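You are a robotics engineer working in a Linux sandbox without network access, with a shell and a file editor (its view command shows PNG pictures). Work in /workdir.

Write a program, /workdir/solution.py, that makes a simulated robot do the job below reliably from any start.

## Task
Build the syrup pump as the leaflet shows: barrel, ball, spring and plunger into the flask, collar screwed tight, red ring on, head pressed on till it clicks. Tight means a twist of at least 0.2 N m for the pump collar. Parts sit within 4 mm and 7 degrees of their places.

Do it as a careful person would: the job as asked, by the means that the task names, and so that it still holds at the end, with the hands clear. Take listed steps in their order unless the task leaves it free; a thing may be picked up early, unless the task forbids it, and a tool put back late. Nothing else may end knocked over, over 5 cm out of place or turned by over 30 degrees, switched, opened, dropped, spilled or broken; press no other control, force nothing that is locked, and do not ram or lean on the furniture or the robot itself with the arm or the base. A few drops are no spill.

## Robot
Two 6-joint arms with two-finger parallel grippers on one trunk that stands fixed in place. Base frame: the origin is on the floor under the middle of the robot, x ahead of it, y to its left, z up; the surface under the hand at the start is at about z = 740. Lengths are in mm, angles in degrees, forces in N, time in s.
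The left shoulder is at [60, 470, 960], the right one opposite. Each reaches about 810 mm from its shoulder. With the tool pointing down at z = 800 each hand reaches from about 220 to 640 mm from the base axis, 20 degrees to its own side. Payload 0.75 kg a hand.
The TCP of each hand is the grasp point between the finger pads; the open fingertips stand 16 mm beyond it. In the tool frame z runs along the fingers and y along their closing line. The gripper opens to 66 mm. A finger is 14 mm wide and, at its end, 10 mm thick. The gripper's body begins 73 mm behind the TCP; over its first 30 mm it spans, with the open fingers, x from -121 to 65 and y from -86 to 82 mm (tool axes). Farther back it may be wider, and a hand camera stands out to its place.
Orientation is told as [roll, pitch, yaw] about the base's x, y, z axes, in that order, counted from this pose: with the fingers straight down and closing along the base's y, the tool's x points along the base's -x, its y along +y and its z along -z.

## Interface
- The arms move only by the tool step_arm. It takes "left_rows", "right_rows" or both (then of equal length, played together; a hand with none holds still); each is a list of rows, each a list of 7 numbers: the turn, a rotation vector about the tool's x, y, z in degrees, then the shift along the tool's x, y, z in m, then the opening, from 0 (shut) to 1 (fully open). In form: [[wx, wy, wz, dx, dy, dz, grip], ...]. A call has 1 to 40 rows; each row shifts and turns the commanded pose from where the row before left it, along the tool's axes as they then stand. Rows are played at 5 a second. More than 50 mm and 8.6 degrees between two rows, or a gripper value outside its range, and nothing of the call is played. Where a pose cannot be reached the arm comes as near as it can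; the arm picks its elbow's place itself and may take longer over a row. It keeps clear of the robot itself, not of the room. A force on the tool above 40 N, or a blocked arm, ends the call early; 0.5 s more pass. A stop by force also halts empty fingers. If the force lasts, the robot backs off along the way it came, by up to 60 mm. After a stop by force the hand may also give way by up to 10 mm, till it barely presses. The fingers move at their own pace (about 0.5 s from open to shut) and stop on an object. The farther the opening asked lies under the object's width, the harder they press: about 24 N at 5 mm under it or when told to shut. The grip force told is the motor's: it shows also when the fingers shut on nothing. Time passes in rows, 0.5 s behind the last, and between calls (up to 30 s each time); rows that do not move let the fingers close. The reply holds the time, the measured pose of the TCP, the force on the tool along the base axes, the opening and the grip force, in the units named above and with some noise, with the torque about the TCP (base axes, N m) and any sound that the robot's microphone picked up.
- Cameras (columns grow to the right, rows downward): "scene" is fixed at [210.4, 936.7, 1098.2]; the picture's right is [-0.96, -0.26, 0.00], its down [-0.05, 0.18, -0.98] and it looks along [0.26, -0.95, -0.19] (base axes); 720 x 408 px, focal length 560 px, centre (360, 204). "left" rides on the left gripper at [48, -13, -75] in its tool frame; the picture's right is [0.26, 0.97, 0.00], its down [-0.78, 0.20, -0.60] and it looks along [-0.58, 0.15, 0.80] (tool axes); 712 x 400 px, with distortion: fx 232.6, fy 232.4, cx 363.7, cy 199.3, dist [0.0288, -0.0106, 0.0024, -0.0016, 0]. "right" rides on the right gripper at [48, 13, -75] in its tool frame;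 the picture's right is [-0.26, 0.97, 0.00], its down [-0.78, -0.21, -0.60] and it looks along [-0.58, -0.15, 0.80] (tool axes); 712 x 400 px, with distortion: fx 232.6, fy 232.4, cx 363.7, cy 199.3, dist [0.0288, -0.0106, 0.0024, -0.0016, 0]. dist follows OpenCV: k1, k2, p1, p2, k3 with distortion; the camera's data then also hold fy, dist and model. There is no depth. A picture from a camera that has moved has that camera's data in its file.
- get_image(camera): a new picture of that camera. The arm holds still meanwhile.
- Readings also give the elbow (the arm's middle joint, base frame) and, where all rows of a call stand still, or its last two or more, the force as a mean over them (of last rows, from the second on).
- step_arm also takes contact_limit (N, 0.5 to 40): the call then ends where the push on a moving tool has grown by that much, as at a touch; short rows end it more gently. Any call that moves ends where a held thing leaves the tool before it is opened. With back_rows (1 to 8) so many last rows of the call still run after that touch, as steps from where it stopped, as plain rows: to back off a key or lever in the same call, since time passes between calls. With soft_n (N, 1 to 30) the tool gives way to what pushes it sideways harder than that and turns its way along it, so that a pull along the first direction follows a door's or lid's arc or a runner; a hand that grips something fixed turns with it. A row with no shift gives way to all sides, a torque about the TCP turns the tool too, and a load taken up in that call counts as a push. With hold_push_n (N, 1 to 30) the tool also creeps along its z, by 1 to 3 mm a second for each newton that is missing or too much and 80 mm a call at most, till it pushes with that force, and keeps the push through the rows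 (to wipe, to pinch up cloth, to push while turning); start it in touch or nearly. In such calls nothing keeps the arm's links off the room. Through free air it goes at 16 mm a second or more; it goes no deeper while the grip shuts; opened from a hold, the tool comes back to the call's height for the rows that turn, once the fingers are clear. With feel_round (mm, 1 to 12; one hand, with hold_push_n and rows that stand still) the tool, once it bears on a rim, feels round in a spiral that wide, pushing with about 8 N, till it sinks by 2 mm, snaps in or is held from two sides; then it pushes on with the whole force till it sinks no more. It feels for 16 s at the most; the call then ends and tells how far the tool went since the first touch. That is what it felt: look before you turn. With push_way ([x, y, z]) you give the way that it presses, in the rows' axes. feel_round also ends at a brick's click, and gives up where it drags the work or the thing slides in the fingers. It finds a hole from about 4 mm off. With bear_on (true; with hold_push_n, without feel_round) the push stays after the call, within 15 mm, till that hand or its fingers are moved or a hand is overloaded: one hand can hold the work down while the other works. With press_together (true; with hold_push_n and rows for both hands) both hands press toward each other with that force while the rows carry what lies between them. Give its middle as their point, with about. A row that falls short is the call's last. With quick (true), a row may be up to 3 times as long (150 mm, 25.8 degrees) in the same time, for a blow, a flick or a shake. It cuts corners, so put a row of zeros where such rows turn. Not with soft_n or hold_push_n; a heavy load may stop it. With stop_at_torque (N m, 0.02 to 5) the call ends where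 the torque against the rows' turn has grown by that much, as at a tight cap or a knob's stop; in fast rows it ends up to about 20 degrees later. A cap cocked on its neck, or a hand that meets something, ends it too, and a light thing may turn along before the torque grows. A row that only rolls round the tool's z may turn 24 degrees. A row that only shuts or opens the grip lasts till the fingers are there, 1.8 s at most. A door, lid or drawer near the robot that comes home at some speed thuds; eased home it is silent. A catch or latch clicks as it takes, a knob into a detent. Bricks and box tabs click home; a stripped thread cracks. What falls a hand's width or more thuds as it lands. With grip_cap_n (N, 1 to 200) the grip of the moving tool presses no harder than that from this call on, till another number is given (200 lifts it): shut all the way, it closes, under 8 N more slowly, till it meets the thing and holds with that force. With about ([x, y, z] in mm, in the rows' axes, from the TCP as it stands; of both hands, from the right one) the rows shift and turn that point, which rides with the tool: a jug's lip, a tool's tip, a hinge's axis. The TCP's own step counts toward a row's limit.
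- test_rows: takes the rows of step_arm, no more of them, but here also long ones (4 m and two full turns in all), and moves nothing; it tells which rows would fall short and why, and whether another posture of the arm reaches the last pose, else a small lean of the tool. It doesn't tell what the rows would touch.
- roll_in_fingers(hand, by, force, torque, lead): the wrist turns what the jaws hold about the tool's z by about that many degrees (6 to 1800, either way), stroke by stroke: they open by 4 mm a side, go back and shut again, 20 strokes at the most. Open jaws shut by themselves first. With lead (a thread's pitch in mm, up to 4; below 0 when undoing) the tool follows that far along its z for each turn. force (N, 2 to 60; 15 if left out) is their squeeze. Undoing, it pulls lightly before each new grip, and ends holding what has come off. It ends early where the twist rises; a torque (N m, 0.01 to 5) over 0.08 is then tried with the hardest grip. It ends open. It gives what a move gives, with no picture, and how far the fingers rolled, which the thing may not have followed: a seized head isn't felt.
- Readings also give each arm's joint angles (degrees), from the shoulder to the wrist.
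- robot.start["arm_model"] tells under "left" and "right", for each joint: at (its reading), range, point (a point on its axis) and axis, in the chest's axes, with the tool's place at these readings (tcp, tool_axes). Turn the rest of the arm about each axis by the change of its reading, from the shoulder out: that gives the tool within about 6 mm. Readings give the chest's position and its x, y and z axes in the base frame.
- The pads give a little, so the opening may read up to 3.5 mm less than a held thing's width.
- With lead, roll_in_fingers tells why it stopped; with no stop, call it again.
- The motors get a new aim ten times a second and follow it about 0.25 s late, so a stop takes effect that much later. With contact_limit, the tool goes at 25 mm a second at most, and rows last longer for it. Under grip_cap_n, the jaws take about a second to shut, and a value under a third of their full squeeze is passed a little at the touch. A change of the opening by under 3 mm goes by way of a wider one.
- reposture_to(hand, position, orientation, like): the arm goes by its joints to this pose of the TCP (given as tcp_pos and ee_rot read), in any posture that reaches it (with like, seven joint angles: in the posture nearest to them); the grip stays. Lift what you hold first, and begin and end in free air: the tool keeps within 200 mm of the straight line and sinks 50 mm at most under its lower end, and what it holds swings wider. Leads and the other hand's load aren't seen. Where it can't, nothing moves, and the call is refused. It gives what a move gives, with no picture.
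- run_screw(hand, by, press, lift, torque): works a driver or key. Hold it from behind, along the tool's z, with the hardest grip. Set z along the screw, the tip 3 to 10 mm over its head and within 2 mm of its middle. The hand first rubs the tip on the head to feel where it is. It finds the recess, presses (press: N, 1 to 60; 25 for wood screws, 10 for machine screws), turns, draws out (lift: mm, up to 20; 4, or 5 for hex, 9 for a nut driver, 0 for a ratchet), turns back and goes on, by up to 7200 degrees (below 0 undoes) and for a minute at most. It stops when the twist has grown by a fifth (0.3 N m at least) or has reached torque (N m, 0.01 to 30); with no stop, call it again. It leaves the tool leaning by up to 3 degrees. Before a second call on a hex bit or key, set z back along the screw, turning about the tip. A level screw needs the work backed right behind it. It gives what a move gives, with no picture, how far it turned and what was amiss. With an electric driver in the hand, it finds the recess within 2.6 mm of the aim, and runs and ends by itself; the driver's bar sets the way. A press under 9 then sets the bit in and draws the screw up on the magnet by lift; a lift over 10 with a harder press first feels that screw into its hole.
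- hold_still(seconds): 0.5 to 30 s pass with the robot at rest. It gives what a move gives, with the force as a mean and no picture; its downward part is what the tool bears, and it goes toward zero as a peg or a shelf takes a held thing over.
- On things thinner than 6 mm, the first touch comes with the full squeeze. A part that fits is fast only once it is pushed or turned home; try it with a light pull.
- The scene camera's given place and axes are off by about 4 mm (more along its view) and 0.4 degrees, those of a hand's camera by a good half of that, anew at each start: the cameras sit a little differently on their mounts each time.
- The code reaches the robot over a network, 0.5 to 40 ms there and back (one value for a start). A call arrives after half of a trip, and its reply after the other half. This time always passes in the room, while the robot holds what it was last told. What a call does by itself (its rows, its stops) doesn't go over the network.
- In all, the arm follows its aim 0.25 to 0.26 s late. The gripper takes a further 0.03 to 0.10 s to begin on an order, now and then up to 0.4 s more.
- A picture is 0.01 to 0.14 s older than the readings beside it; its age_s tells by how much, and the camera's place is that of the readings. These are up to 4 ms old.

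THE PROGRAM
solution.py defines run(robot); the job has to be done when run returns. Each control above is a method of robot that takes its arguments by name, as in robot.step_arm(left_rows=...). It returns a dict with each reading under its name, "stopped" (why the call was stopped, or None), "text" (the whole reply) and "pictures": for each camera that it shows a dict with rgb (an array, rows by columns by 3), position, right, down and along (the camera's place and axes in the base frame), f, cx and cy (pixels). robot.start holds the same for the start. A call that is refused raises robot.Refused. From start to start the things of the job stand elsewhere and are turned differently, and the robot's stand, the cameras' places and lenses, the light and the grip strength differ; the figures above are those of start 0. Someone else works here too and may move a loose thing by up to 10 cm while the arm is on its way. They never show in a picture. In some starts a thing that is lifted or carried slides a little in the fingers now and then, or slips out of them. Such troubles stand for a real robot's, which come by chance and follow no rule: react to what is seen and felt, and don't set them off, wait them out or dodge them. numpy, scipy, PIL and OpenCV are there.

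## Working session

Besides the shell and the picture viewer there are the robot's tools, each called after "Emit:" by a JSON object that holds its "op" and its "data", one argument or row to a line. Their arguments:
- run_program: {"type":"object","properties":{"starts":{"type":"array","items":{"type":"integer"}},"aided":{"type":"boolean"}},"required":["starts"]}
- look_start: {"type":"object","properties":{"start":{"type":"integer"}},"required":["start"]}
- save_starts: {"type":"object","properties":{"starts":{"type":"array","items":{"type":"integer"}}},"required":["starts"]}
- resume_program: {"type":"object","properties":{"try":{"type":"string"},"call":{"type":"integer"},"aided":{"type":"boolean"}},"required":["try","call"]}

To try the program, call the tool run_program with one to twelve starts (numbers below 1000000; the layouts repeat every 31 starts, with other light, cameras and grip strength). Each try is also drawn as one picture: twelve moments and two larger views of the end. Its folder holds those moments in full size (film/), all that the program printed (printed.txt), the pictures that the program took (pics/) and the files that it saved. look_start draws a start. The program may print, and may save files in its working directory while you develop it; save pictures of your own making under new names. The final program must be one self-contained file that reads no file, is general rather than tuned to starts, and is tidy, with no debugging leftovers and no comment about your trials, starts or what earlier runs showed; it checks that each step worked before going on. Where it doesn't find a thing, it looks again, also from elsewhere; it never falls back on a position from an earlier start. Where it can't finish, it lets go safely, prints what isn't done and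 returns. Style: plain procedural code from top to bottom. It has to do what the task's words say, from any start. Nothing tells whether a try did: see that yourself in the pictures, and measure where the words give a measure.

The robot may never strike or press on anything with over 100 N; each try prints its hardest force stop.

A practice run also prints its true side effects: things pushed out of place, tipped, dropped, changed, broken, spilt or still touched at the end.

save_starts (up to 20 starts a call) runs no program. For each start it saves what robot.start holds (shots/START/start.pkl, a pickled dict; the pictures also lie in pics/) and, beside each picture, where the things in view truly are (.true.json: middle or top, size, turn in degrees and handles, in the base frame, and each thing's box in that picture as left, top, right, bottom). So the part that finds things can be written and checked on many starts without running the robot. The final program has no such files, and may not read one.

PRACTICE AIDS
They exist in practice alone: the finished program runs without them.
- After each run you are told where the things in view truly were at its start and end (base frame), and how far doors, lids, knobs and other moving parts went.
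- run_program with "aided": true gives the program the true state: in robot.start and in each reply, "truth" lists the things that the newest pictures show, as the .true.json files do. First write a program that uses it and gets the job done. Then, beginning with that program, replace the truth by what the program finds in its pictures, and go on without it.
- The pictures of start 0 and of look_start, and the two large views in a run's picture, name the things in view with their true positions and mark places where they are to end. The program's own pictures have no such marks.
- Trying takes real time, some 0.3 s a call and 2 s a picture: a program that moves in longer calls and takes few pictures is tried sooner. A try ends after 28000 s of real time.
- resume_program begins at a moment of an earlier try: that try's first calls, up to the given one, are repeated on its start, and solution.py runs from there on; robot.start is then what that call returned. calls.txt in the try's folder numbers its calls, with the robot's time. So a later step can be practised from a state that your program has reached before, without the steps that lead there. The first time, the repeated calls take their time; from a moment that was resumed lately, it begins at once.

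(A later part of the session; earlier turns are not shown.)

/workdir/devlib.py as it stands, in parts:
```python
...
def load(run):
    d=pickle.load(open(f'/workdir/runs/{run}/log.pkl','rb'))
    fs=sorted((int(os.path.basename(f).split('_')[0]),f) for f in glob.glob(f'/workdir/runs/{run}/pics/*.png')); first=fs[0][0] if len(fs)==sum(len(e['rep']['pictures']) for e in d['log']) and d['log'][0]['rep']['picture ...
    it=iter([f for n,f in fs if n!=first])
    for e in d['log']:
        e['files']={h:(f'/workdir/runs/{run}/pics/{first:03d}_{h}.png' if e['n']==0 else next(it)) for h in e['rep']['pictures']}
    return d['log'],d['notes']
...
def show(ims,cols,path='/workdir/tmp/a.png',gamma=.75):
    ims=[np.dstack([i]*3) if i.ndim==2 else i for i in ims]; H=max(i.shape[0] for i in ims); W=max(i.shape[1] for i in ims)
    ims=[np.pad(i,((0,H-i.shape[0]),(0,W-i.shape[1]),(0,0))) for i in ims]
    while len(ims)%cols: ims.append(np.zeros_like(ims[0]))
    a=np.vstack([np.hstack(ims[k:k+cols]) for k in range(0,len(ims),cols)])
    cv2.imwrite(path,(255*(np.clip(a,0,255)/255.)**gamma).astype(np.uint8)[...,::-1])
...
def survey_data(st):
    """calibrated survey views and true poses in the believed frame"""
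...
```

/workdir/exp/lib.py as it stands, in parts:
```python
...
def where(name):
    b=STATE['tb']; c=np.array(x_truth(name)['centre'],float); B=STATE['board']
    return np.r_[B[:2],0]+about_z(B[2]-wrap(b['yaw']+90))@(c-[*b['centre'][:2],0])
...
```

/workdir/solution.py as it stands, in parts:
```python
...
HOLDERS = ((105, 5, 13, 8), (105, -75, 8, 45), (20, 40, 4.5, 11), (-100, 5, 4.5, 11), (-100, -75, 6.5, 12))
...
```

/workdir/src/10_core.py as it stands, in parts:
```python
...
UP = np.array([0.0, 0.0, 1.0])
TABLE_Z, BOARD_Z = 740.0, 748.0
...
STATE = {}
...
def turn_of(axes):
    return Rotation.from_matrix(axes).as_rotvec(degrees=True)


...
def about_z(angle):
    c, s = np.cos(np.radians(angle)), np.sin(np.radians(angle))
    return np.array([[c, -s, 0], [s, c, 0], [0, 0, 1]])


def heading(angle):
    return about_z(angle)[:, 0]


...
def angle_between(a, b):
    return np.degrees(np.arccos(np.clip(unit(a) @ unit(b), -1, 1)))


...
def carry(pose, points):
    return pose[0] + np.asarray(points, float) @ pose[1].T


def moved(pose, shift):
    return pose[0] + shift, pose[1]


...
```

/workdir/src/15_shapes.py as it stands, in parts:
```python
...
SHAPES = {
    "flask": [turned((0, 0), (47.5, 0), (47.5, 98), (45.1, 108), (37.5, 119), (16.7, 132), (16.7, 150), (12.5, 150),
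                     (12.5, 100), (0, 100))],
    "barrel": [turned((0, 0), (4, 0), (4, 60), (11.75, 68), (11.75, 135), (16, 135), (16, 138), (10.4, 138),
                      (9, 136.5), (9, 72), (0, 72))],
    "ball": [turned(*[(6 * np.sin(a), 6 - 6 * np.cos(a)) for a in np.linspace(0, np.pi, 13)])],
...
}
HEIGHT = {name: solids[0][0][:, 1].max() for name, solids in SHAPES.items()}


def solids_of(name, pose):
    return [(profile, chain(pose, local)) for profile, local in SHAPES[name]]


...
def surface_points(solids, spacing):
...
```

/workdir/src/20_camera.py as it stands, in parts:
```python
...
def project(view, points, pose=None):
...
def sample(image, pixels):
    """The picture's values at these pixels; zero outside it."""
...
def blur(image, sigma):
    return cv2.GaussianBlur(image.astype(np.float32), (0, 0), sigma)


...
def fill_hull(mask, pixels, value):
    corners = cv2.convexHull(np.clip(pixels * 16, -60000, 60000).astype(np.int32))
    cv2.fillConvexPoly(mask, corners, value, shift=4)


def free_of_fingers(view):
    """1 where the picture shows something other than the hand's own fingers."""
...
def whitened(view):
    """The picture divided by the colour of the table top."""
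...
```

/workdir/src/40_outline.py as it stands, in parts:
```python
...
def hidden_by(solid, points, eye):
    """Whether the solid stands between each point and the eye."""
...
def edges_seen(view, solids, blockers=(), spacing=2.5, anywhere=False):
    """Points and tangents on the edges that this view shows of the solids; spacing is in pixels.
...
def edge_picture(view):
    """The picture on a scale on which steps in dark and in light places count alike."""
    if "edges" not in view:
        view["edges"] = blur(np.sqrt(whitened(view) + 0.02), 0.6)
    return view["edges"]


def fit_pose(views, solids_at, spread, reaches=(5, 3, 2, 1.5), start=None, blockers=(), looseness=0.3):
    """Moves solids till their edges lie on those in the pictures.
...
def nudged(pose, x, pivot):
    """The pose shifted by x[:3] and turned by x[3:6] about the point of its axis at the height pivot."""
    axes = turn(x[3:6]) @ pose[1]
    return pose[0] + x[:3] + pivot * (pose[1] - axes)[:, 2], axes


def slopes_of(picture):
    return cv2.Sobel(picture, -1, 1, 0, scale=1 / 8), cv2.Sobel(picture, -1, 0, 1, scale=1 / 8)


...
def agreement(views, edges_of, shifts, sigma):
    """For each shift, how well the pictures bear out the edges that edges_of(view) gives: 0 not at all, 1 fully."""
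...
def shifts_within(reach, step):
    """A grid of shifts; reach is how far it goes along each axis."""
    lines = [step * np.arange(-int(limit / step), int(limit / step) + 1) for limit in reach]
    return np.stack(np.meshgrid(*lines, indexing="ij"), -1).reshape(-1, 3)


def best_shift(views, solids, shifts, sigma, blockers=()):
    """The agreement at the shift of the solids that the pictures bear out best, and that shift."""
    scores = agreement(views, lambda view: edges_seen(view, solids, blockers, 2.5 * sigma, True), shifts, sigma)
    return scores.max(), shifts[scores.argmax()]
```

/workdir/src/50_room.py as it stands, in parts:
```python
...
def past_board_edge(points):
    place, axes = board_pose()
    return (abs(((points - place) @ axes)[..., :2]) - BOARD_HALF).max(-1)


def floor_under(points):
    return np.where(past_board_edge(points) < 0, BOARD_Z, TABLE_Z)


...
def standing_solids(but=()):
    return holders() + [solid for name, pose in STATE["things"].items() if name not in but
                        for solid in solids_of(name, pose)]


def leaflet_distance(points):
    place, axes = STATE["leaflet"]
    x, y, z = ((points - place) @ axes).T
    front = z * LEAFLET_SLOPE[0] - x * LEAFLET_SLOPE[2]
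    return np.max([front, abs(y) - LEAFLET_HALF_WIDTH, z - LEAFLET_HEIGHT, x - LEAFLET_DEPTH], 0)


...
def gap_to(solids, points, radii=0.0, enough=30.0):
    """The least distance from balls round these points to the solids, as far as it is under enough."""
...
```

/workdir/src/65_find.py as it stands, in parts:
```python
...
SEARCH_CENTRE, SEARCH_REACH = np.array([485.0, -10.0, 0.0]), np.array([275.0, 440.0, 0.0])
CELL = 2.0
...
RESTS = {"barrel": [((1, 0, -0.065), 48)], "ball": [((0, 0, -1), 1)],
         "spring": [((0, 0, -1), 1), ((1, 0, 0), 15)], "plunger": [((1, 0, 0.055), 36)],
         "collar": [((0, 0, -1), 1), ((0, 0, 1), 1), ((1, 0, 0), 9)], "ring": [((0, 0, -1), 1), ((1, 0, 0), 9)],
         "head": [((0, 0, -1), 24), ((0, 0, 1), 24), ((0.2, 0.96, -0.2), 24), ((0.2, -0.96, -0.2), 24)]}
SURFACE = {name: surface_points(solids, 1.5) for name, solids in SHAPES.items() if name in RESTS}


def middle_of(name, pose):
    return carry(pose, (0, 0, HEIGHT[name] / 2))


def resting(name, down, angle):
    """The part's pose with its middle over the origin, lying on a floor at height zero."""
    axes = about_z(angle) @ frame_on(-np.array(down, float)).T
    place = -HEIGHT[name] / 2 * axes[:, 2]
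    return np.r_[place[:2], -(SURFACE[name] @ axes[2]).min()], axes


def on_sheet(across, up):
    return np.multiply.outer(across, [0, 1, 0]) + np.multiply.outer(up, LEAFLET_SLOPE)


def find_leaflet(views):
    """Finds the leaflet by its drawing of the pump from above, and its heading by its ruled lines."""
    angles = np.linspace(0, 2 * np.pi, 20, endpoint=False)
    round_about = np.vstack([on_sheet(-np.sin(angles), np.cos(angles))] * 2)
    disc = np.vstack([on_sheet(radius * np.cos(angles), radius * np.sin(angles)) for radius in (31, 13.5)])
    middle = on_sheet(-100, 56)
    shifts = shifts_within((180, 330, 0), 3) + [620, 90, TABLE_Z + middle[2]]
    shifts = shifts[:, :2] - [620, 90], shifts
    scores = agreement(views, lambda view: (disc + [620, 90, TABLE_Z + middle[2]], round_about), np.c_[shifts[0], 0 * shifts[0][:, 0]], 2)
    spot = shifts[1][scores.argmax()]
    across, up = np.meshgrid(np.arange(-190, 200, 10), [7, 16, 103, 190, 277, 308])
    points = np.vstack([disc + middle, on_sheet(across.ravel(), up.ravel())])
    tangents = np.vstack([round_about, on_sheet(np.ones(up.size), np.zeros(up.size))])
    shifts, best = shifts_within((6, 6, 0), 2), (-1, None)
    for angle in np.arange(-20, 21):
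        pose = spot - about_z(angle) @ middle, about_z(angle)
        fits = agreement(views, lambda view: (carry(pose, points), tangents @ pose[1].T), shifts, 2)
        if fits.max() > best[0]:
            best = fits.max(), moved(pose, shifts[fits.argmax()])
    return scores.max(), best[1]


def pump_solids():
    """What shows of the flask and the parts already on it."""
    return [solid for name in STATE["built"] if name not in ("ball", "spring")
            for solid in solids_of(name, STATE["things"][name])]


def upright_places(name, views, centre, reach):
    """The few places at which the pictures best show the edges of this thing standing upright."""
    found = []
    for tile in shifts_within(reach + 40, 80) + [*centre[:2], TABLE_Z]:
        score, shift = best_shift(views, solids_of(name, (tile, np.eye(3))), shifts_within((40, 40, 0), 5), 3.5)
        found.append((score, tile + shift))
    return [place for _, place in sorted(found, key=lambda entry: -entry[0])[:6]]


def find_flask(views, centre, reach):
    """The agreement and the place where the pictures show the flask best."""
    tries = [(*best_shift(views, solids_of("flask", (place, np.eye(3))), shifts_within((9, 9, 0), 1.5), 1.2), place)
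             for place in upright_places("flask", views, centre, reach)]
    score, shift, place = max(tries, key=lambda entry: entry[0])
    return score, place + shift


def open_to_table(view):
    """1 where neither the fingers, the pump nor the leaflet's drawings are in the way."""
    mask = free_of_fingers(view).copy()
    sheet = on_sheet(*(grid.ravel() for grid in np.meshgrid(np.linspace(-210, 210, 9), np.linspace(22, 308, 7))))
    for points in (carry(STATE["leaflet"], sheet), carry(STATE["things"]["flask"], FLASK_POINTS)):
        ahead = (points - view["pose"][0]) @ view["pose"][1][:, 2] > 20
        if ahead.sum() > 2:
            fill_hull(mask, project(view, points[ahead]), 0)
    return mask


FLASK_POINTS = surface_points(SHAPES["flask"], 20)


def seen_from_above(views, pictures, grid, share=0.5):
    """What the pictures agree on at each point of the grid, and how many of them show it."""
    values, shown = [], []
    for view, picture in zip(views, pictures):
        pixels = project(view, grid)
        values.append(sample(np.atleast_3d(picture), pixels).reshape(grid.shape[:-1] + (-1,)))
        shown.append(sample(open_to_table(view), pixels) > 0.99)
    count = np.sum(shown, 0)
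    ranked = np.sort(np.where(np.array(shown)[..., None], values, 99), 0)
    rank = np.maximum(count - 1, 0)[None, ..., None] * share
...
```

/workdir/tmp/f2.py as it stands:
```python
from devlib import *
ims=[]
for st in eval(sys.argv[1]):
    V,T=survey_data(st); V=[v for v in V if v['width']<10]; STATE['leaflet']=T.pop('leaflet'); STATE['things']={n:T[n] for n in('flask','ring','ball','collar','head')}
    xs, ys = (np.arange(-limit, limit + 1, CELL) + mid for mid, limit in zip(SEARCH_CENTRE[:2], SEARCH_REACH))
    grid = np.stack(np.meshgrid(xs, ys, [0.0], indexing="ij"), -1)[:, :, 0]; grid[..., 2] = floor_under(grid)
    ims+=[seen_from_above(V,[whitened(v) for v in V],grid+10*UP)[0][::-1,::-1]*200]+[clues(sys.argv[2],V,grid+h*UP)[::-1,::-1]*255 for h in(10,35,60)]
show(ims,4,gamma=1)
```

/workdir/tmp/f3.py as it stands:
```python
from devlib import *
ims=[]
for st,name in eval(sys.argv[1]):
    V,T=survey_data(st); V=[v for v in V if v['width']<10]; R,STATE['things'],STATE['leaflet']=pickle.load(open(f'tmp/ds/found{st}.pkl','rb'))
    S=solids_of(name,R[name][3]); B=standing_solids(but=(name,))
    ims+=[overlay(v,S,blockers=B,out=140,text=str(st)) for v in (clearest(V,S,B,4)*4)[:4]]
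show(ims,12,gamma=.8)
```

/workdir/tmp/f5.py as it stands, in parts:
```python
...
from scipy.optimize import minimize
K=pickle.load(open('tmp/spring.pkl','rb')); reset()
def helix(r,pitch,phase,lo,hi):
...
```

View /workdir/tmp/a.png

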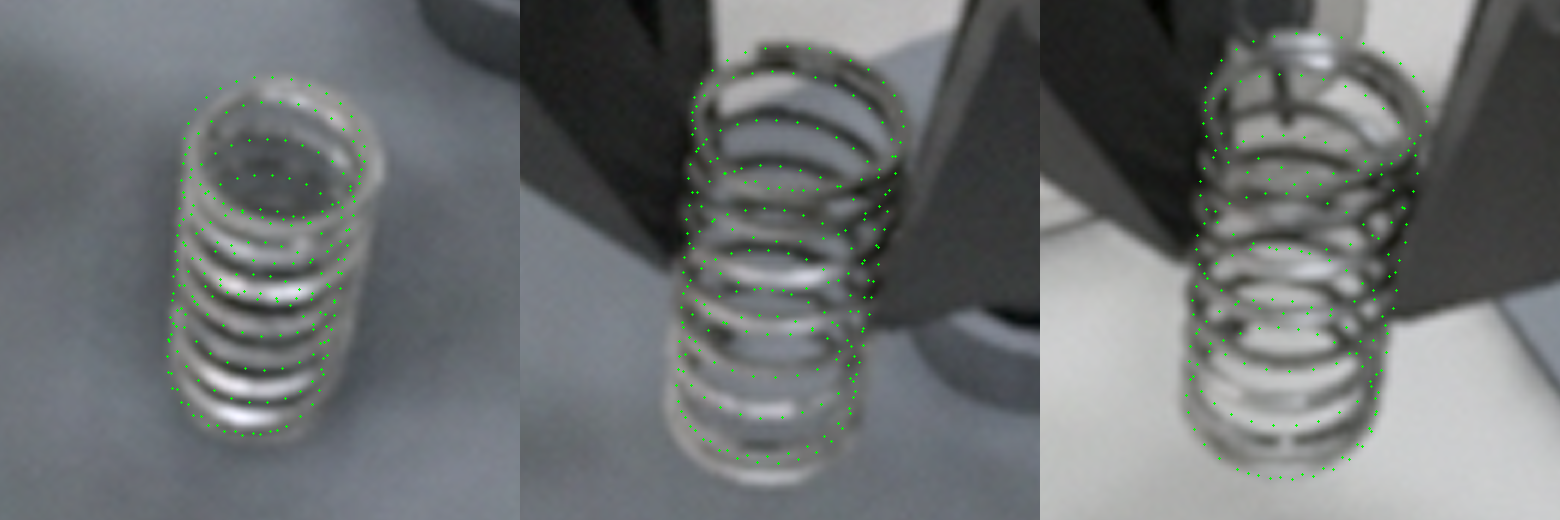

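```bash
cd /workdir && python3 - <<'E'
s=open('src/65_find.py').read()
a=s.index('def find_leaflet'); b=s.index('def pump_solids')
s=s[:a]+'''def find_leaflet(views):
    """Finds the leaflet by its drawing of the pump from above, and its heading by its ruled lines."""
    angles = np.linspace(0, 2 * np.pi, 20, endpoint=False)
    round_about = np.vstack([on_sheet(-np.sin(angles), np.cos(angles))] * 2)
    middle = on_sheet(-100, 56)
    disc = np.vstack([on_sheet(radius * np.cos(angles), radius * np.sin(angles)) for radius in (31, 13.5)])
    spot, shifts = np.array([620, 90, TABLE_Z + middle[2]]), shifts_within((180, 330, 0), 3)
    scores = agreement(views, lambda view: (spot + disc, round_about), shifts, 2)
    if scores.max() < 0.22:
        return None
    across, up = np.meshgrid(np.arange(-190, 200, 10), [7, 16, 103, 190, 277, 308])
    points = np.vstack([disc + middle, on_sheet(across.ravel(), up.ravel())])
    tangents = np.vstack([round_about, on_sheet(np.ones(up.size), np.zeros(up.size))])
    spot, shifts, tries = spot + shifts[scores.argmax()], shifts_within((6, 6, 0), 2), []
    for angle in np.arange(-20, 21):
        pose = spot - about_z(angle) @ middle, about_z(angle)
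        scores = agreement(views, lambda view: (carry(pose, points), tangents @ pose[1].T), shifts, 2)
        tries.append((scores.max(), moved(pose, shifts[scores.argmax()])))
    return best_of(tries)[0][1]


'''+s[b:]
a=s.index('def upright_places'); 
s=s[:a]+'''def upright_places(name, views, centre, reach):
    """The few places at which the pictures best show the edges of this thing standing upright."""
    found = []
    for tile in shifts_within(reach + 40, 80) + [*centre[:2], TABLE_Z]:
        score, shift = best_shift(views, solids_of(name, (tile, np.eye(3))), shifts_within((40, 40, 0), 5), 3.5)
        found.append((score, tile + shift))
    return [place for _, place in best_of(found, 6)]


def find_flask(views, centre, reach):
    """The place at which the pictures show the flask, or None."""
    tries = []
    for place in upright_places("flask", views, centre, reach):
        score, shift = best_shift(views, solids_of("flask", (place, np.eye(3))), shifts_within((9, 9, 0), 1.5), 1.2)
        tries.append((score, place + shift))
    score, place = best_of(tries)[0]
    return place if score > 0.2 else None


def open_to_table(view):
    """1 where neither the fingers, the flask nor the leaflet's drawings are in the way."""
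    mask = free_of_fingers(view).copy()
    sheet = on_sheet(*(grid.ravel() for grid in np.meshgrid(np.linspace(-210, 210, 9), np.linspace(22, 308, 7))))
    for points in (carry(STATE["leaflet"], sheet), carry(STATE["things"]["flask"], SURFACE["flask"][::50])):
        ahead = (points - view["pose"][0]) @ view["pose"][1][:, 2] > 20
        if ahead.sum() > 2:
            fill_hull(mask, project(view, points[ahead]), 0)
    return mask


def seen_from_above(views, pictures, grid, share=0.5):
    """What the pictures agree on at each point of the grid, and how many of them show it."""
    values, shown = [], []
    for view, picture in zip(views, pictures):
        pixels = project(view, grid)
        values.append(sample(picture, pixels).reshape(grid.shape[:-1] + (-1,)))
        shown.append(sample(open_to_table(view), pixels) > 0.99)
    count = np.sum(shown, 0)
    ranked = np.sort(np.where(np.array(shown)[..., None], values, 99), 0)
    rank = np.maximum(count - 1, 0)[None, ..., None] * share
    fused = sum(np.take_along_axis(ranked, near(rank).astype(int), 0)[0] for near in (np.floor, np.ceil)) / 2
    return np.where(count[..., None] > 0, fused, 1).astype(np.float32), count


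def fine_pattern(view):
    """How strongly each spot of the picture is patterned in two directions."""
    across, down = slopes_of(edge_picture(view).mean(2))
    xx, yy, xy = (blur(product, 2.5) for product in (across * across, down * down, across * down))
    return np.sqrt(np.maximum((xx + yy) / 2 - np.hypot((xx - yy) / 2, xy), 0))


def clues(name, views, grid):
    """From 0 to 1, how much each point of the grid looks like this part."""
    taken = (leaflet_distance(grid.reshape(-1, 3)) < 0).reshape(grid.shape[:2]).astype(np.uint8)
    for solid in standing_solids(but=(name,)):
        fill_hull(taken, (surface_points([solid], 4) - grid[0, 0])[:, 1::-1] / CELL, 1)
    if name == "spring":
        pattern, count = seen_from_above(views, [fine_pattern(view) for view in views], grid, 0.4)
        clue, taken = 1.6 * pattern[..., 0] / (pattern[..., 0] + 0.012) - 0.3, cv2.dilate(taken, np.ones((5, 5)))
    else:
        colours, count = seen_from_above(views, [whitened(view) for view in views], grid)
        red, green, blue = np.moveaxis(colours, -1, 0)
        if name == "ring":
            clue = ((red - green) / (red + green + 0.1) - 0.15) / 0.2
        elif name == "ball":
            clue = ((blue - red) / (blue + red + 0.1) - 0.2) / 0.2
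        elif name in ("collar", "head"):
            clue = (0.42 - colours.max(-1)) / 0.12
        else:
            shade = np.where(cv2.dilate(taken, np.ones((3, 3))), 0.9, red + 0.38 * (past_board_edge(grid) < 0))
            disc = cv2.getStructuringElement(cv2.MORPH_ELLIPSE, (17, 17))
            lighter = cv2.morphologyEx(blur(shade, 0.8), cv2.MORPH_TOPHAT, disc)
            clue = 1.4 * lighter / (lighter + 0.1) - 0.1
    return (np.clip(clue, 0, 1) * np.minimum(count / min(len(views), 2), 1) * (taken == 0)).astype(np.float32)


def footprint(name, pose):
    """A filter that answers to the part's shape from above."""
    cells = np.round(carry(pose, SURFACE[name])[:, :2] / CELL).astype(int)
    half = abs(cells).max() + 6
    inside = np.zeros((2 * half + 1,) * 2, np.uint8)
    inside[tuple((cells + half).T)] = 1
    rim = cv2.dilate(inside, np.ones((11, 11))) - cv2.dilate(inside, np.ones((5, 5)))
    return (inside / inside.sum() - 0.6 * rim / rim.sum()).astype(np.float32)


def rests_of(name):
    return [resting(name, down, 360 * k / count) for down, count in RESTS[name] for k in range(count)]


def candidates(name, views, centre, reach):
    """Poses at which the part may lie, each after how well it answers to the clues."""
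    grid = (shifts_within(reach, CELL) + [*centre[:2], 0]).reshape(2 * int(reach[0] / CELL) + 1, -1, 3)
    grid[..., 2] = floor_under(grid)
    found, maps = [], {}
    for pose in rests_of(name):
        height = 5 * round(middle_of(name, pose)[2] / 5)
        if height not in maps:
            maps[height] = clues(name, views, grid + height * UP)
        answer = cv2.filter2D(maps[height], -1, footprint(name, pose), borderType=cv2.BORDER_CONSTANT)
        apart = int(HEIGHT[name] / 6) + 6
        for _ in range(4):
            i, j = np.unravel_index(answer.argmax(), answer.shape)
            found.append((float(answer[i, j]), moved(pose, grid[i, j])))
            answer[max(i - apart, 0):i + apart + 1, max(j - apart, 0):j + apart + 1] = -1
    kept = []
    for answer, pose in best_of(found, 400):
        alike = sum(np.linalg.norm(other[0] - pose[0]) < 25 and other[1][2] @ pose[1][2] > 0.9 for _, other in kept)
        if answer > 0.15 and alike < 2 and len(kept) < 60:
            kept.append((answer, pose))
    if name == "plunger":
        kept += [(0.6, (np.r_[place[:2], floor_under(place)], np.eye(3)))
                 for place in upright_places(name, views, centre, reach)]
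    return kept


def variations(name, pose):
    """Other ways in which the part may lie at the same place."""
    middle = middle_of(name, pose)
    poses = [moved(rest, np.r_[middle[:2], floor_under(middle)]) for rest in rests_of(name)]
    if abs(past_board_edge(middle)) < 25 and name != "ball":
        poses += [nudged(pose, np.r_[0, 0, 0, tilt * heading(angle)], HEIGHT[name] / 2)
                  for tilt in ((5,) if name == "barrel" else (18, 36)) for angle in range(0, 360, 45)]
    return poses


def clearest(name, pose, views, count=6):
    """The views that show most of the part."""
    points = carry(pose, SURFACE[name][::len(SURFACE[name]) // 40])
    shown = [sample(free_of_fingers(view), project(view, points)).sum() / np.linalg.norm(view["pose"][0] - pose[0])
             * (1 - 0.9 * hidden_by(solids_of("flask", STATE["things"]["flask"])[0], points, view["pose"][0]).mean())
             for view in views]
    return [views[k] for k in np.argsort(shown)[::-1][:count] if shown[k] > 0]


def likeness(name, pose, views, blockers):
    """How well the pictures bear out the part at this pose; over LIKELY they do."""
    score = best_shift(views, solids_of(name, pose), np.zeros((1, 3)), 1.2, blockers)[0]
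    if name == "spring":
        angles, heights = (grid.ravel() for grid in np.meshgrid(np.arange(0, 6.28, 0.5), np.linspace(1, 29, 9)))
        outward = np.column_stack([np.cos(angles), np.sin(angles), 0 * angles])
        coils = carry(pose, 7 * outward + np.outer(heights, UP)), np.cross(UP, outward) @ pose[1].T
        score = 0.7 * (score + agreement(views, lambda view: coils, np.zeros((1, 3)), 1.2)[0])
    return score


def refine(name, pose, views):
    """Fits a loose part to the pictures. Returns its likeness and its pose."""
    blockers, tilt = standing_solids(but=(name,)), 0.01 if name == "ball" else 4 if name == "spring" else 12
    x, _, _ = fit_pose(views, lambda x: solids_of(name, nudged(pose, x, HEIGHT[name] / 2)), [5, 5, 3, tilt, tilt, tilt],
                       (4, 3, 3, 2, 1.5), None, blockers, 0.6)
    pose = nudged(pose, x, HEIGHT[name] / 2)
    return likeness(name, pose, views, blockers), pose


def best_fit(name, guesses, views, slack=6):
    """Tries guesses (credit, pose) against the pictures. Returns the best as (likeness + credit, credit, pose)."""
    blockers, tried = standing_solids(but=(name,)), []
    for credit, pose in guesses:
        chosen = clearest(name, pose, views)
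        if chosen and gap_to(blockers[len(HOLDERS):], middle_of(name, pose)[None]) > 2:
            score, shift = best_shift(chosen, solids_of(name, pose), shifts_within((slack, slack, 2), 2), 2, blockers)
            tried.append((score + credit, credit, moved(pose, shift), chosen))
    fits = [(-1, 0, None)]
    for _, credit, pose, chosen in best_of(tried, 4):
        score, pose = refine(name, pose, chosen)
        fits.append((score + credit, credit, pose))
    return best_of(fits)[0]


def find_part(name, views, centre, reach):
    """The pose at which the pictures show this part, or None."""
    guesses = [(0.3 * answer, pose) for answer, pose in candidates(name, views, centre, reach)]
    score, credit, pose = best_fit(name, guesses, views)
    if pose is not None:
        others = best_fit(name, [(credit, other) for other in variations(name, pose)], views, 4)
        score, credit, pose = best_of([(score, credit, pose), others])[0]
    STATE["score"] = score - credit, credit
    return pose if score - credit > LIKELY else None
'''
s=s.replace('for name, solids in SHAPES.items() if name in RESTS}','for name, solids in SHAPES.items()}\nLIKELY = 0.22')
s=s.replace('''def middle_of''','''def best_of(entries, count=1):
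    """The entries with the highest first values."""
    return sorted(entries, key=lambda entry: -entry[0])[:count]


def middle_of''')
open('src/65_find.py','w').write(s)
E
cat > tmp/f1.py <<'E'
from devlib import *
import time
LIKELY=-1
exec('LIKELY=-1',find_part.__globals__)
def err(name,P,Q):
    d=middle_of(name,P)-middle_of(name,Q); a=angle_between(P[1][:,2],Q[1][:,2])
    if name in('spring','ring'): a=min(a,180-a)
    if name=='head': a=np.linalg.norm(turn_of(P[1].T@Q[1]))
    return np.hypot(*d[:2]),d[2],a*(name!='ball')
for st in eval(sys.argv[1]):
    V,T=survey_data(st); V=[v for v in V if v['width']<10]; t=time.time(); R={}
    L=STATE['leaflet']=find_leaflet(V); s='%d'%st
    p=find_flask(V,SEARCH_CENTRE,SEARCH_REACH); STATE['things']['flask']=(p,np.eye(3)); s+=' %2.0f %2.0f|'%(np.linalg.norm(L[0]-T['leaflet'][0]),np.linalg.norm(p-T['flask'][0])); t1=time.time()-t
    for n in('ring','ball','collar','head','barrel','plunger','spring'):
        P=find_part(n,V,SEARCH_CENTRE,SEARCH_REACH)
        if P is None: s+=' %s none|'%n[:3]; continue
        e=err(n,P,T[n]); STATE['things'][n]=P; R[n]=(0,0,0,P)
        s+=' %s %02.0f%s|'%(n[:2],STATE['score'][0]*100,' !%.0f,%.0f,%.0f'%e if e[0]>6 or abs(e[1])>4 or e[2]>7 else '')
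    print(s,'%.0f %.0fs'%(t1,time.time()-t),flush=True)
    pickle.dump((R,STATE['things'],STATE['leaflet']),open(f'tmp/ds/found{st}.pkl','wb'))
E
sed -i 's/clearest(V,S,B,4)/clearest(name,R[name][3],V,4)/' tmp/f3.py
(./py tmp/f1.py "range(31,62,2)" > tmp/o1.txt 2>&1 & ./py tmp/f1.py "range(32,62,2)" > tmp/o2.txt 2>&1; wait); sort tmp/o1.txt tmp/o2.txt
```

```text
Still running in the background as job /tmp/bash_jobs.1000/0af8276051cb (pid 4961).
```

```bash
cd /workdir && sleep 45; sort tmp/o1.txt tmp/o2.txt; uptime; free -m
```

```text
31  1  1| ri 53| ba 49| co 50| he 35| ba 33| pl 33| sp 27| 20 78s
32  0  2| ri 55| ba 46| co 55| he 49| ba 42| pl 50| sp 19 !2,5,3| 20 82s
33  4  4| ri 54| ba 44| co 46| he 47| ba 48| pl 44| sp 25| 19 80s
34  2  2| ri 54| ba 52| co 53| he 39| ba 31| pl 34| sp 32| 21 80s
35  2  1| ri 57| ba 34| co 47 !0,0,12| he 42| ba 40| pl 48| sp 27 !5,4,8| 11 35s
36  1  1| ri 51| ba 47| co 51| he 46| ba 42| pl 41| sp 24| 10 31s
37  2  3| ri 51 !1,-0,61| ba 42| co 51| he 48| ba 51| pl 44| sp 35| 6 25s
38  5  4| ri 55| ba 45| co 46| he 44| ba 40| pl 37| sp 21 !2,-1,13| 6 25s
39  1  1| ri 53| ba 47| co 53| he 41| ba 43| pl 42| sp 31| 6 24s
40  2  1| ri 55| ba 50| co 55| he 46| ba 42| pl 42| sp 25| 6 24s
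41  1  2| ri 43| ba 47| co 50 !1,-0,18| he 42| ba 39| pl 43| sp 19| 6 24s
42  1  1| ri 57| ba 37| co 50| he 45| ba 35| pl 42| sp 34| 6 24s
43  2  2| ri 55| ba 44| co 48 !0,-0,21| he 47| ba 41| pl 44| sp 32| 7 26s
44  1  1| ri 55| ba 46| co 53| he 46| ba 38| pl 42| sp 29| 6 25s
45  3  1| ri 55| ba 45| co 55| he 47| ba 37 !2,1,168| pl 39| sp 30| 6 25s
46  1  0| ri 54| ba 46| co 48| he 44| ba 42| pl 41| sp 29| 6 25s
47  1  1| ri 58| ba 44| co 53| he 48| ba 39| pl 44| sp 30| 6 24s
48  2  1| ri 57| ba 48| co 53| he 43| ba 38 !0,2,172| pl 40| sp 31 !0,-0,16| 6 24s
49  1  3| ri 50| ba 47| co 47| he 42| ba 39| pl 41| sp 34| 6 25s
50  2  1| ri 53| ba 47| co 53| he 46| ba 38| pl 45| sp 22| 6 25s
51  2  1| ri 52| ba 46| co 54| he 47| ba 42| pl 45| sp 27| 6 27s
52  2  3| ri 57| ba 46| co 51| he 48| ba 12 !152,-14,144| pl 48| sp 26| 6 27s
53  2  0| ri 56| ba 40| co 53| he 41 !0,3,8| ba 45| pl 43| sp 21 !3,2,15| 7 30s
54  2  2| ri 52| ba 42| co 50| he 44| ba 33 !2,3,16| pl 43| sp 27| 7 27s
55  1  1| ri 59| ba 47| co 44| he 46| ba 35| pl 37| sp 22| 9 46s
56  3  2| ri 54| ba 49| co 50| he 42 !16,-14,81| ba 40| pl 34| sp 31| 8 41s
57  2  1| ri 57| ba 41| co 52| he 42| ba 48| pl 43| sp 27| 12 50s
58  3  2| ri 54| ba 47| co 47| he 45| ba 33| pl 44| sp 22 !6,10,89| 11 49s
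59  1  1| ri 51| ba 46| co 52| he 44| ba 47| pl 46| sp 27| 9 36s
60  2  4| ri 50| ba 36 !5,5,0| co 45| he 43| ba 39| pl 31| sp 29| 10 38s
61  1  1| ri 48| ba 48| co 51| he 47| ba 36| pl 30| sp 24| 9 32s
 11:56:49 up  3:19,  0 users,  load average: 0.74, 1.71, 1.61
               total        used        free      shared  buff/cache   available
Mem:            3987         343        3335          13         529        3643
Swap:              0           0           0
```

```bash
cd /workdir && ./py tmp/f2.py "[52]" barrel; cp tmp/a.png tmp/b.png; ./py tmp/f3.py "[(37,'ring'),(53,'head'),(58,'spring'),(53,'spring'),(48,'spring'),(38,'spring')]"; python3 -c "
import cv2,numpy as np
a=cv2.imread('tmp/a.png');b=cv2.imread('tmp/b.png')[:,:a.shape[1]];cv2.imwrite('tmp/a.png',np.vstack([a,b]))"
cat > tmp/f6.py <<'E'
from devlib import *
V,T=survey_data(52); V=[v for v in V if v['width']<10]; R,STATE['things'],STATE['leaflet']=pickle.load(open(f'tmp/ds/found52.pkl','rb')); STATE['things'].pop('barrel')
C=candidates('barrel',V,SEARCH_CENTRE,SEARCH_REACH); m=middle_of('barrel',T['barrel']); print(m,T['barrel'][1][:,2])
for k,(a,p) in enumerate(C):
    if np.linalg.norm(middle_of('barrel',p)-m)<50: print(k,round(a,2),middle_of('barrel',p),p[1][:,2],best_fit('barrel',[(0,p)],V)[0])
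print(best_fit('barrel',[(0,T['barrel'])],V)[0],[round(a,2) for a,p in C[::10]])
E
python3 -c "import sys; sys.path.insert(0,'.'); exec(open('tmp/f6.py').read())"
```

```text
[ 335.82 -363.3   760.  ] [-0.79 -0.61 -0.02]
1 0.6 [ 383.   -370.    759.79] [-1.    0.    0.06] 0.06560283444611915
6 0.52 [ 315.   -366.    759.79] [1.   0.   0.06] 0.027194772820277876
11 0.49 [ 309.   -366.    759.79] [0.99 0.13 0.06] 0.058841397517740104
12 0.46 [ 385.   -372.    759.79] [ 0.99 -0.13  0.06] 0.02341688838229956
13 0.45 [ 363.   -348.    759.79] [-0.86 -0.5   0.06] 0.12251483342945706
15 0.43 [ 371.   -342.    759.79] [-0.79 -0.61  0.06] 0.10427590841548746
16 0.43 [ 329.   -368.    759.79] [0.92 0.38 0.06] 0.064176688841089
19 0.42 [ 333.   -406.    751.79] [-0.79 -0.61  0.06] 0.11816303718049476
21 0.41 [ 329.   -368.    759.79] [0.86 0.5  0.06] 0.0846382849091707
22 0.41 [ 345.   -380.    751.79] [0.5  0.86 0.06] 0.13176736031723094
23 0.4 [ 371.   -358.    759.79] [-0.96 -0.26  0.06] 0.056292251291450414
25 0.4 [ 357.   -362.    759.79] [-0.61 -0.79  0.06] 0.11786043884526398
29 0.4 [ 373.   -370.    759.79] [0.99 0.13 0.06] 0.033554449147692345
30 0.39 [ 345.   -384.    751.79] [0.61 0.79 0.06] 0.05234047098232357
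31 0.39 [ 313.   -362.    759.79] [ 0.96 -0.26  0.06] 0.03536159257020857
37 0.38 [ 353.   -368.    759.79] [-0.5  -0.86  0.06] 0.1160308392605202
41 0.37 [ 335.   -362.    759.79] [-0.13 -0.99  0.06] -7.507646008100789e-05
44 0.37 [ 339.   -364.    759.79] [-0.26 -0.96  0.06] 0.059797861036502496
52 0.35 [ 333.   -372.    759.79] [0.71 0.71 0.06] 0.10258156052430045
53 0.35 [ 329.   -362.    759.79] [-0.   -1.    0.06] -0.0508795720854222
54 0.34 [ 341.   -358.    759.79] [ 0.92 -0.38  0.06] 0.03091818651018136
56 0.33 [ 381.   -368.    759.79] [ 0.96 -0.26  0.06] 0.04264113641547142
0.3646146443650187 [0.6, 0.49, 0.41, 0.39, 0.37, 0.36]
```

View /workdir/tmp/a.png

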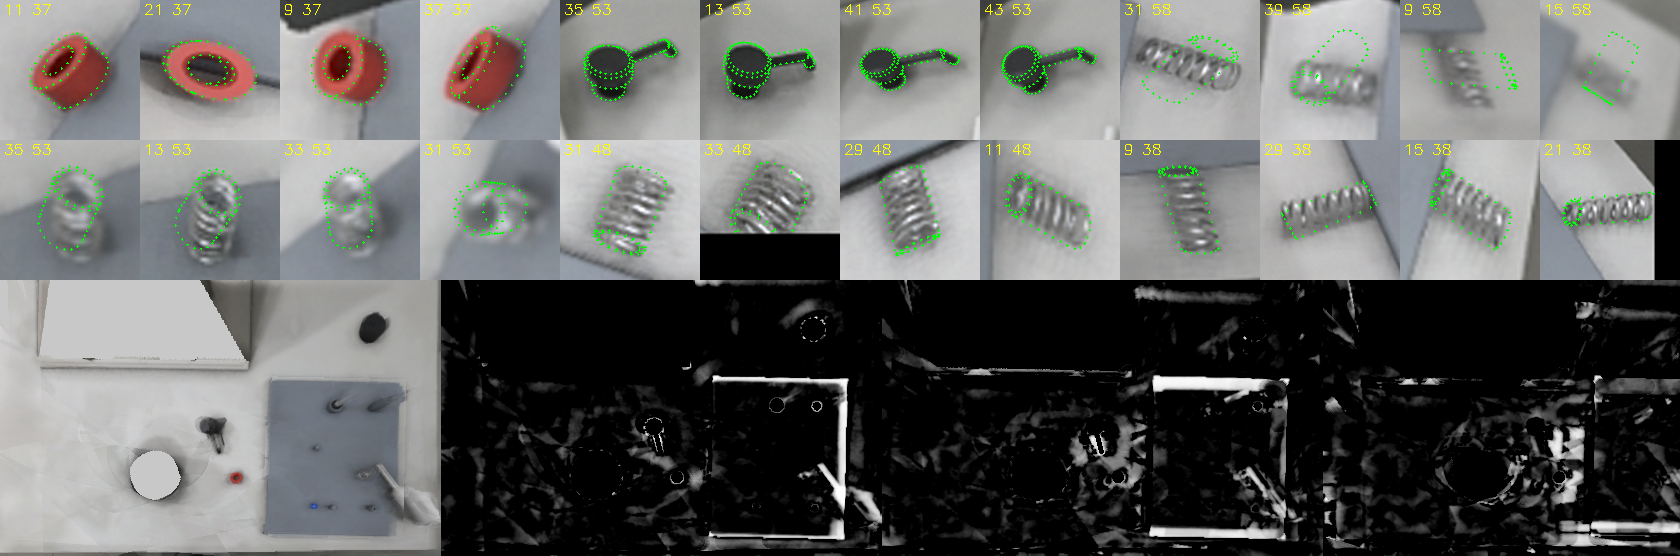

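```bash
cd /workdir && cat > tmp/f7.py <<'E'
from devlib import *
K=pickle.load(open('tmp/spring.pkl','rb')); K=[K[k][:2] for k in(0,1,2,4,7)]
for st in(58,53,38,32,50):
    V,T=survey_data(st); V=[v for v in V if v['width']<10]; STATE['things']=T
    K+=[(v,T['spring']) for v in clearest('spring',T['spring'],V,3)]
def disc(d): d=2*int(d/2)+1; return cv2.getStructuringElement(cv2.MORPH_ELLIPSE,(d,d))
ims=[]
for w,pose in K:
    c=carry(pose,(0,0,15)); size=w['lens']['f']/((c-w['pose'][0])@w['pose'][1][:,2])
    P=edge_picture(w); fine=np.linalg.norm(np.dstack(slopes_of(P-blur(P,max(1.2*size,1.5)))),axis=2)/1.73; patch=fine/(fine+.012)
    patch=cv2.morphologyEx(cv2.morphologyEx(patch,cv2.MORPH_CLOSE,disc(3*size)),cv2.MORPH_OPEN,disc(9*size))
    u=project(w,c); out=150; z=out/(size*50); M=np.array([[z,0,out/2-z*u[0]],[0,z,out/2-z*u[1]]])
    ims.append(np.hstack([cv2.warpAffine(a,M,(out,out),flags=cv2.INTER_CUBIC) for a in(whitened(w)*200,np.dstack([blur(patch,.8)*330]*3))]))
show(ims,5,gamma=1)
E
./py tmp/f7.py
```

```text
(no output)
```

View /workdir/tmp/a.png

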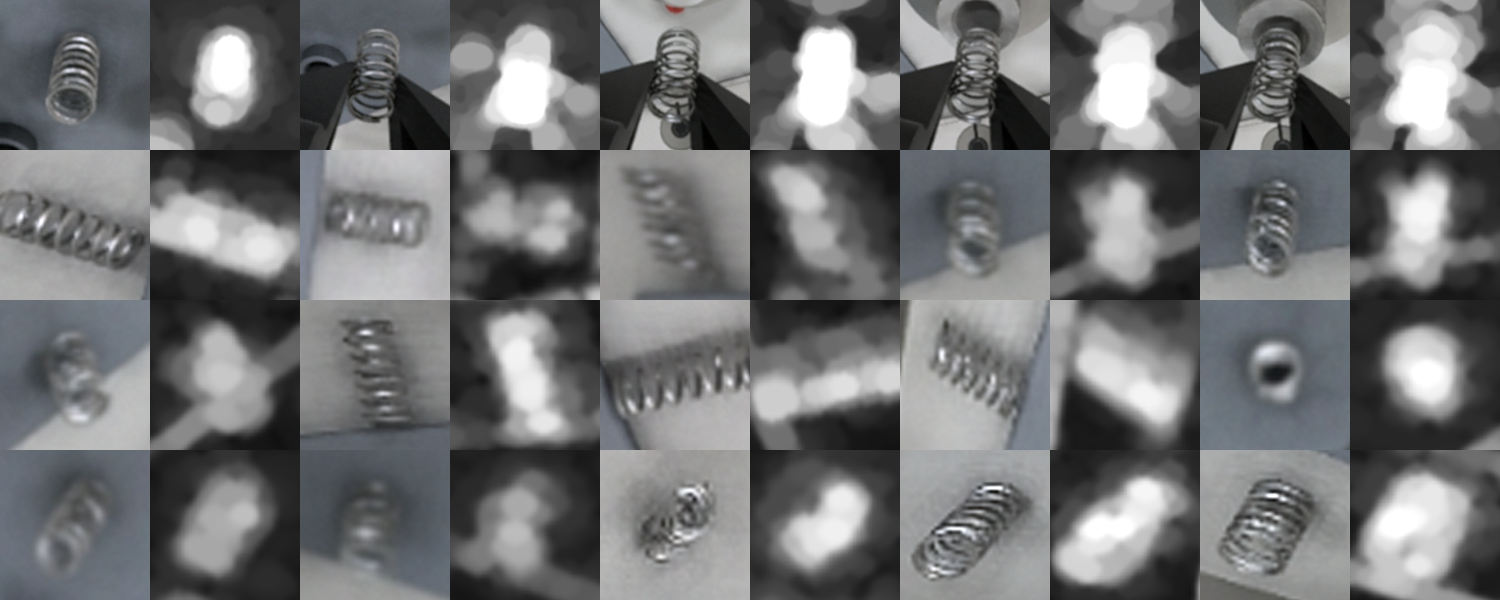

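```bash
cd /workdir && python3 - <<'E'
s=open('src/40_outline.py').read()
a=s.index('def best_shift')
s=s[:a]+'''def coil_edges(pose, count):
    """Points and tangents that run round the spring as its coils do."""
    angles, heights = 2.4 * np.arange(count), np.linspace(1, 29, count)
    outward = np.column_stack([np.cos(angles), np.sin(angles), 0 * angles])
    return carry(pose, 7 * outward + np.outer(heights, UP)), np.cross(UP, outward) @ pose[1].T


def best_shift(views, solids, shifts, sigma, blockers=()):
    """The agreement at the shift of the solids that the pictures bear out best, and that shift."""
    def edges_of(view):
        points, tangents = edges_seen(view, solids, blockers, 2 * sigma, True)
        if solids[0][0] is SHAPES["spring"][0][0]:
            return [np.vstack(pair) for pair in zip((points, tangents), coil_edges(solids[0][1], len(points)))]
        return points, tangents

    scores = agreement(views, edges_of, shifts, sigma)
    return scores.max(), shifts[scores.argmax()]
'''
open('src/40_outline.py','w').write(s)
s=open('src/65_find.py').read()
a=s.index('def likeness'); b=s.index('def best_fit')
s=s[:a]+'''def likeness(name, pose, views, blockers):
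    """How well the pictures bear out the part at this pose; over LIKELY they do."""
    score = best_shift(views, solids_of(name, pose), np.zeros((1, 3)), 1.2, blockers)[0]
    return 1.4 * score if name == "spring" else score


def refine(name, pose, views):
    """Fits a loose part to the pictures. Returns its likeness and its pose."""
    blockers = standing_solids(but=(name,))
    if name == "spring":
        pose = moved(pose, best_shift(views, solids_of(name, pose), shifts_within((2, 2, 1), 1), 1.2, blockers)[1])
        spread, reaches = [1, 1, 1, 0.5, 0.5, 6], (2, 1.5)
    else:
        spread, reaches = [5, 5, 3] + [0.01 if name == "ball" else 12] * 3, (4, 3, 3, 2, 1.5)
    x, _, _ = fit_pose(views, lambda x: solids_of(name, nudged(pose, x, HEIGHT[name] / 2)), spread, reaches, None, blockers, 0.6)
    pose = nudged(pose, x, HEIGHT[name] / 2)
    return likeness(name, pose, views, blockers), pose


'''+s[b:]
s=s.replace('''            shade = np.where(cv2.dilate(taken, np.ones((3, 3))), 0.9, red + 0.38 * (past_board_edge(grid) < 0))
            disc = cv2.getStructuringElement(cv2.MORPH_ELLIPSE, (17, 17))
            lighter = cv2.morphologyEx(blur(shade, 0.8), cv2.MORPH_TOPHAT, disc)
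''','''            disc = cv2.getStructuringElement(cv2.MORPH_ELLIPSE, (17, 17))
            lighter = np.min([cv2.morphologyEx(blur(red + lift * (past_board_edge(grid) < 0), 0.8), cv2.MORPH_TOPHAT, disc)
                              for lift in (0, 0.38)], 0)
''')
s=s.replace('''< 25 and name != "ball":''','''< 25 and name not in ("ball", "spring"):''')
open('src/65_find.py','w').write(s)
E
(timeout 560 ./py tmp/f1.py "range(31,62,2)" > tmp/o1.txt 2>&1 & timeout 560 ./py tmp/f1.py "range(32,62,2)" > tmp/o2.txt 2>&1; wait); sort tmp/o1.txt tmp/o2.txt | cut -d'|' -f1,6-
```

```text
31  1  1| ba 34| pl 33| sp 28| 9 30s
32  0  2| ba 43| pl 51| sp 20| 10 34s
33  4  4| ba 49| pl 45| sp 26| 8 30s
34  2  2| ba 32| pl 34| sp 34| 9 29s
35  2  1| ba 41| pl 48| sp 25| 8 29s
36  1  1| ba 43| pl 42| sp 25| 7 29s
37  2  3| ba 52| pl 45| sp 36| 7 30s
38  5  4| ba 41| pl 38| sp 22| 7 32s
39  1  1| ba 44| pl 43| sp 33| 9 40s
40  2  1| ba 43| pl 42| sp 26| 10 40s
41  1  2| ba 40| pl 43| sp 19| 10 32s
42  1  1| ba 36| pl 43| sp 36| 8 28s
43  2  2| ba 42| pl 45| sp 34| 7 24s
44  1  1| ba 38| pl 42| sp 30| 6 25s
45  3  1| ba 38 !2,1,168| pl 40| sp 29| 7 26s
46  1  0| ba 43| pl 41| sp 31| 7 25s
47  1  1| ba 40| pl 44| sp 33| 6 25s
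48  2  1| ba 39 !0,2,172| pl 40| sp 30| 7 24s
49  1  3| ba 39| pl 42| sp 36| 7 25s
50  2  1| ba 39| pl 46| sp 23| 7 25s
51  2  1| ba 43| pl 45| sp 29| 7 26s
52  2  3| ba 26 !16,-10,6| pl 48| sp 27| 6 26s
53  2  0| ba 46| pl 44| sp 22| 9 42s
54  2  2| ba 34 !2,4,16| pl 43| sp 28| 8 40s
55  1  1| ba 36| pl 37| sp 22| 10 41s
56  3  2| ba 40| pl 35| sp 32| 11 38s
57  2  1| ba 49| pl 44| sp 29| 9 28s
58  3  2| ba 34| pl 44| sp 20 !372,-2,69| 8 26s
59  1  1| ba 47| pl 47| sp 29| 7 25s
60  2  4| ba 40| pl 31| sp 29| 7 25s
61  1  1| ba 37| pl 30| sp 26 !411,-7,0| 7 25s
```

```bash
cd /workdir && cat > tmp/f6.py <<'E'
from devlib import *
ims=[]
for st in eval(sys.argv[1]):
    V,T=survey_data(st); V=[v for v in V if v['width']<10]; R,STATE['things'],STATE['leaflet']=pickle.load(open(f'tmp/ds/found{st}.pkl','rb')); STATE['things'].pop('spring')
    C=candidates('spring',V,SEARCH_CENTRE,SEARCH_REACH); m=middle_of('spring',T['spring']); G={}
    for a,p in C:
        k=next((k for k in G if np.linalg.norm(np.array(k)-middle_of('spring',p))<30),tuple(middle_of('spring',p).round())); G.setdefault(k,[]).append((a,p))
    out=[]
    for k,g in G.items():
        s,c,p=best_fit('spring',[(0,p) for a,p in g],V)
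        if p is not None: out.append((s+.3*g[0][0],'%s%02.0f/%02.0f n%d (%d,%d)'%('*'*int(np.linalg.norm(np.array(k)-m)<25),s*100,g[0][0]*100,len(clearest('spring',p,V)),k[0],k[1])))
    print(st,[o[1] for o in best_of(out,4)],flush=True)
E
(./py tmp/f6.py "range(31,62,2)" > tmp/o1.txt 2>&1 & ./py tmp/f6.py "range(32,62,2)" > tmp/o2.txt 2>&1; wait); sort tmp/o1.txt tmp/o2.txt;  ./py tmp/f3.py "[(58,'spring'),(61,'spring'),(52,'barrel')]"
```

```text
31 ['*28/62 n6 (413,-184)', '21/48 n6 (629,-110)', '10/43 n6 (609,160)', '10/38 n6 (531,170)']
32 ['*20/57 n6 (431,-282)', '15/36 n6 (557,-246)', '13/37 n6 (493,-290)', '10/31 n6 (591,-234)']
33 ['*26/60 n6 (449,10)', '22/39 n6 (529,-186)', '11/42 n6 (493,-154)', '16/25 n6 (559,-148)']
34 ['*34/65 n6 (307,-140)', '13/64 n6 (655,-12)', '08/49 n6 (623,18)', '09/29 n6 (603,56)']
35 ['*24/60 n6 (273,-276)', '09/49 n6 (391,-254)', '06/30 n6 (373,-276)', '05/29 n6 (715,-112)']
36 ['*25/65 n6 (377,-258)', '17/41 n2 (217,-60)', '16/41 n6 (609,-244)', '10/53 n6 (563,-212)']
37 ['*36/61 n6 (517,-114)', '11/37 n6 (619,-228)', '12/26 n6 (589,-194)', '11/25 n3 (217,-70)']
38 ['*22/66 n6 (253,-92)', '13/37 n6 (575,106)', '06/46 n6 (603,422)', '06/42 n6 (609,32)']
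39 ['*33/62 n6 (349,-82)', '13/37 n6 (583,88)', '12/38 n6 (543,-122)', '08/44 n6 (573,58)']
40 ['*26/59 n6 (409,-244)', '13/54 n6 (719,-256)', '13/46 n6 (309,-304)', '08/49 n6 (667,-228)']
41 ['*19/63 n6 (255,-144)', '19/35 n6 (569,104)', '10/51 n6 (485,254)', '08/33 n6 (565,-124)']
42 ['*36/64 n6 (347,-70)', '15/54 n6 (661,-196)', '17/41 n6 (547,106)', '12/48 n6 (667,-156)']
43 ['*34/59 n6 (325,-142)', '27/37 n6 (355,264)', '09/43 n6 (531,234)', '09/32 n6 (417,-174)']
44 ['*30/60 n6 (465,-16)', '15/31 n6 (499,-168)', '09/48 n6 (517,-206)', '14/25 n6 (561,-242)']
45 ['*28/60 n6 (323,-184)', '07/45 n6 (491,-162)', '06/35 n6 (597,44)', '07/31 n6 (541,-182)']
46 ['*31/59 n6 (349,-136)', '16/51 n6 (667,-58)', '07/44 n6 (573,-26)', '04/38 n2 (607,422)']
47 ['*33/62 n6 (413,-182)', '14/27 n6 (489,-290)', '13/18 n6 (505,-14)', '09/29 n6 (515,-322)']
48 ['*30/67 n6 (325,-194)', '12/39 n6 (521,-254)', '10/34 n6 (553,-128)', '04/42 n5 (559,284)']
49 ['*36/56 n6 (369,-130)', '15/43 n6 (499,-300)', '15/33 n6 (439,154)', '11/33 n6 (443,-302)']
50 ['*21/51 n6 (305,-352)', '16/33 n6 (555,-88)', '10/21 n6 (493,-288)', '04/29 n6 (555,-48)']
51 ['*29/60 n6 (301,-266)', '14/44 n6 (447,-290)', '15/32 n6 (655,-118)', '09/39 n6 (595,-74)']
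52 ['*27/58 n6 (373,-300)', '19/40 n6 (337,-348)', '22/31 n6 (691,-332)', '16/28 n6 (275,-436)']
53 ['*22/58 n6 (549,-94)', '12/47 n6 (699,-130)', '10/33 n2 (215,158)', '03/42 n6 (689,-166)']
54 ['*28/60 n6 (513,-58)', '20/37 n6 (677,-120)', '15/47 n6 (583,-194)', '14/35 n6 (497,134)']
55 ['*22/56 n6 (531,46)', '21/33 n6 (649,-68)', '08/34 n6 (485,-126)', '07/34 n6 (509,-98)']
56 ['*31/68 n6 (425,-44)', '16/41 n6 (625,-168)', '12/46 n6 (559,114)', '06/55 n6 (663,-12)']
57 ['*29/62 n6 (317,-178)', '20/24 n6 (427,94)', '11/39 n6 (489,-230)', '10/36 n6 (721,-24)']
58 ['18/39 n6 (625,-164)', '*14/48 n6 (257,-272)', '05/41 n6 (593,-190)', '07/27 n6 (591,-120)']
59 ['*29/51 n6 (485,-174)', '15/33 n6 (275,-196)', '12/35 n6 (491,-226)', '10/33 n4 (559,396)']
60 ['*29/56 n6 (303,-156)', '13/44 n6 (607,-148)', '07/49 n6 (669,-12)', '07/40 n6 (571,-156)']
61 ['26/67 n6 (573,208)', '*23/63 n6 (469,-186)', '14/57 n6 (557,162)', '06/53 n6 (719,-30)']
```

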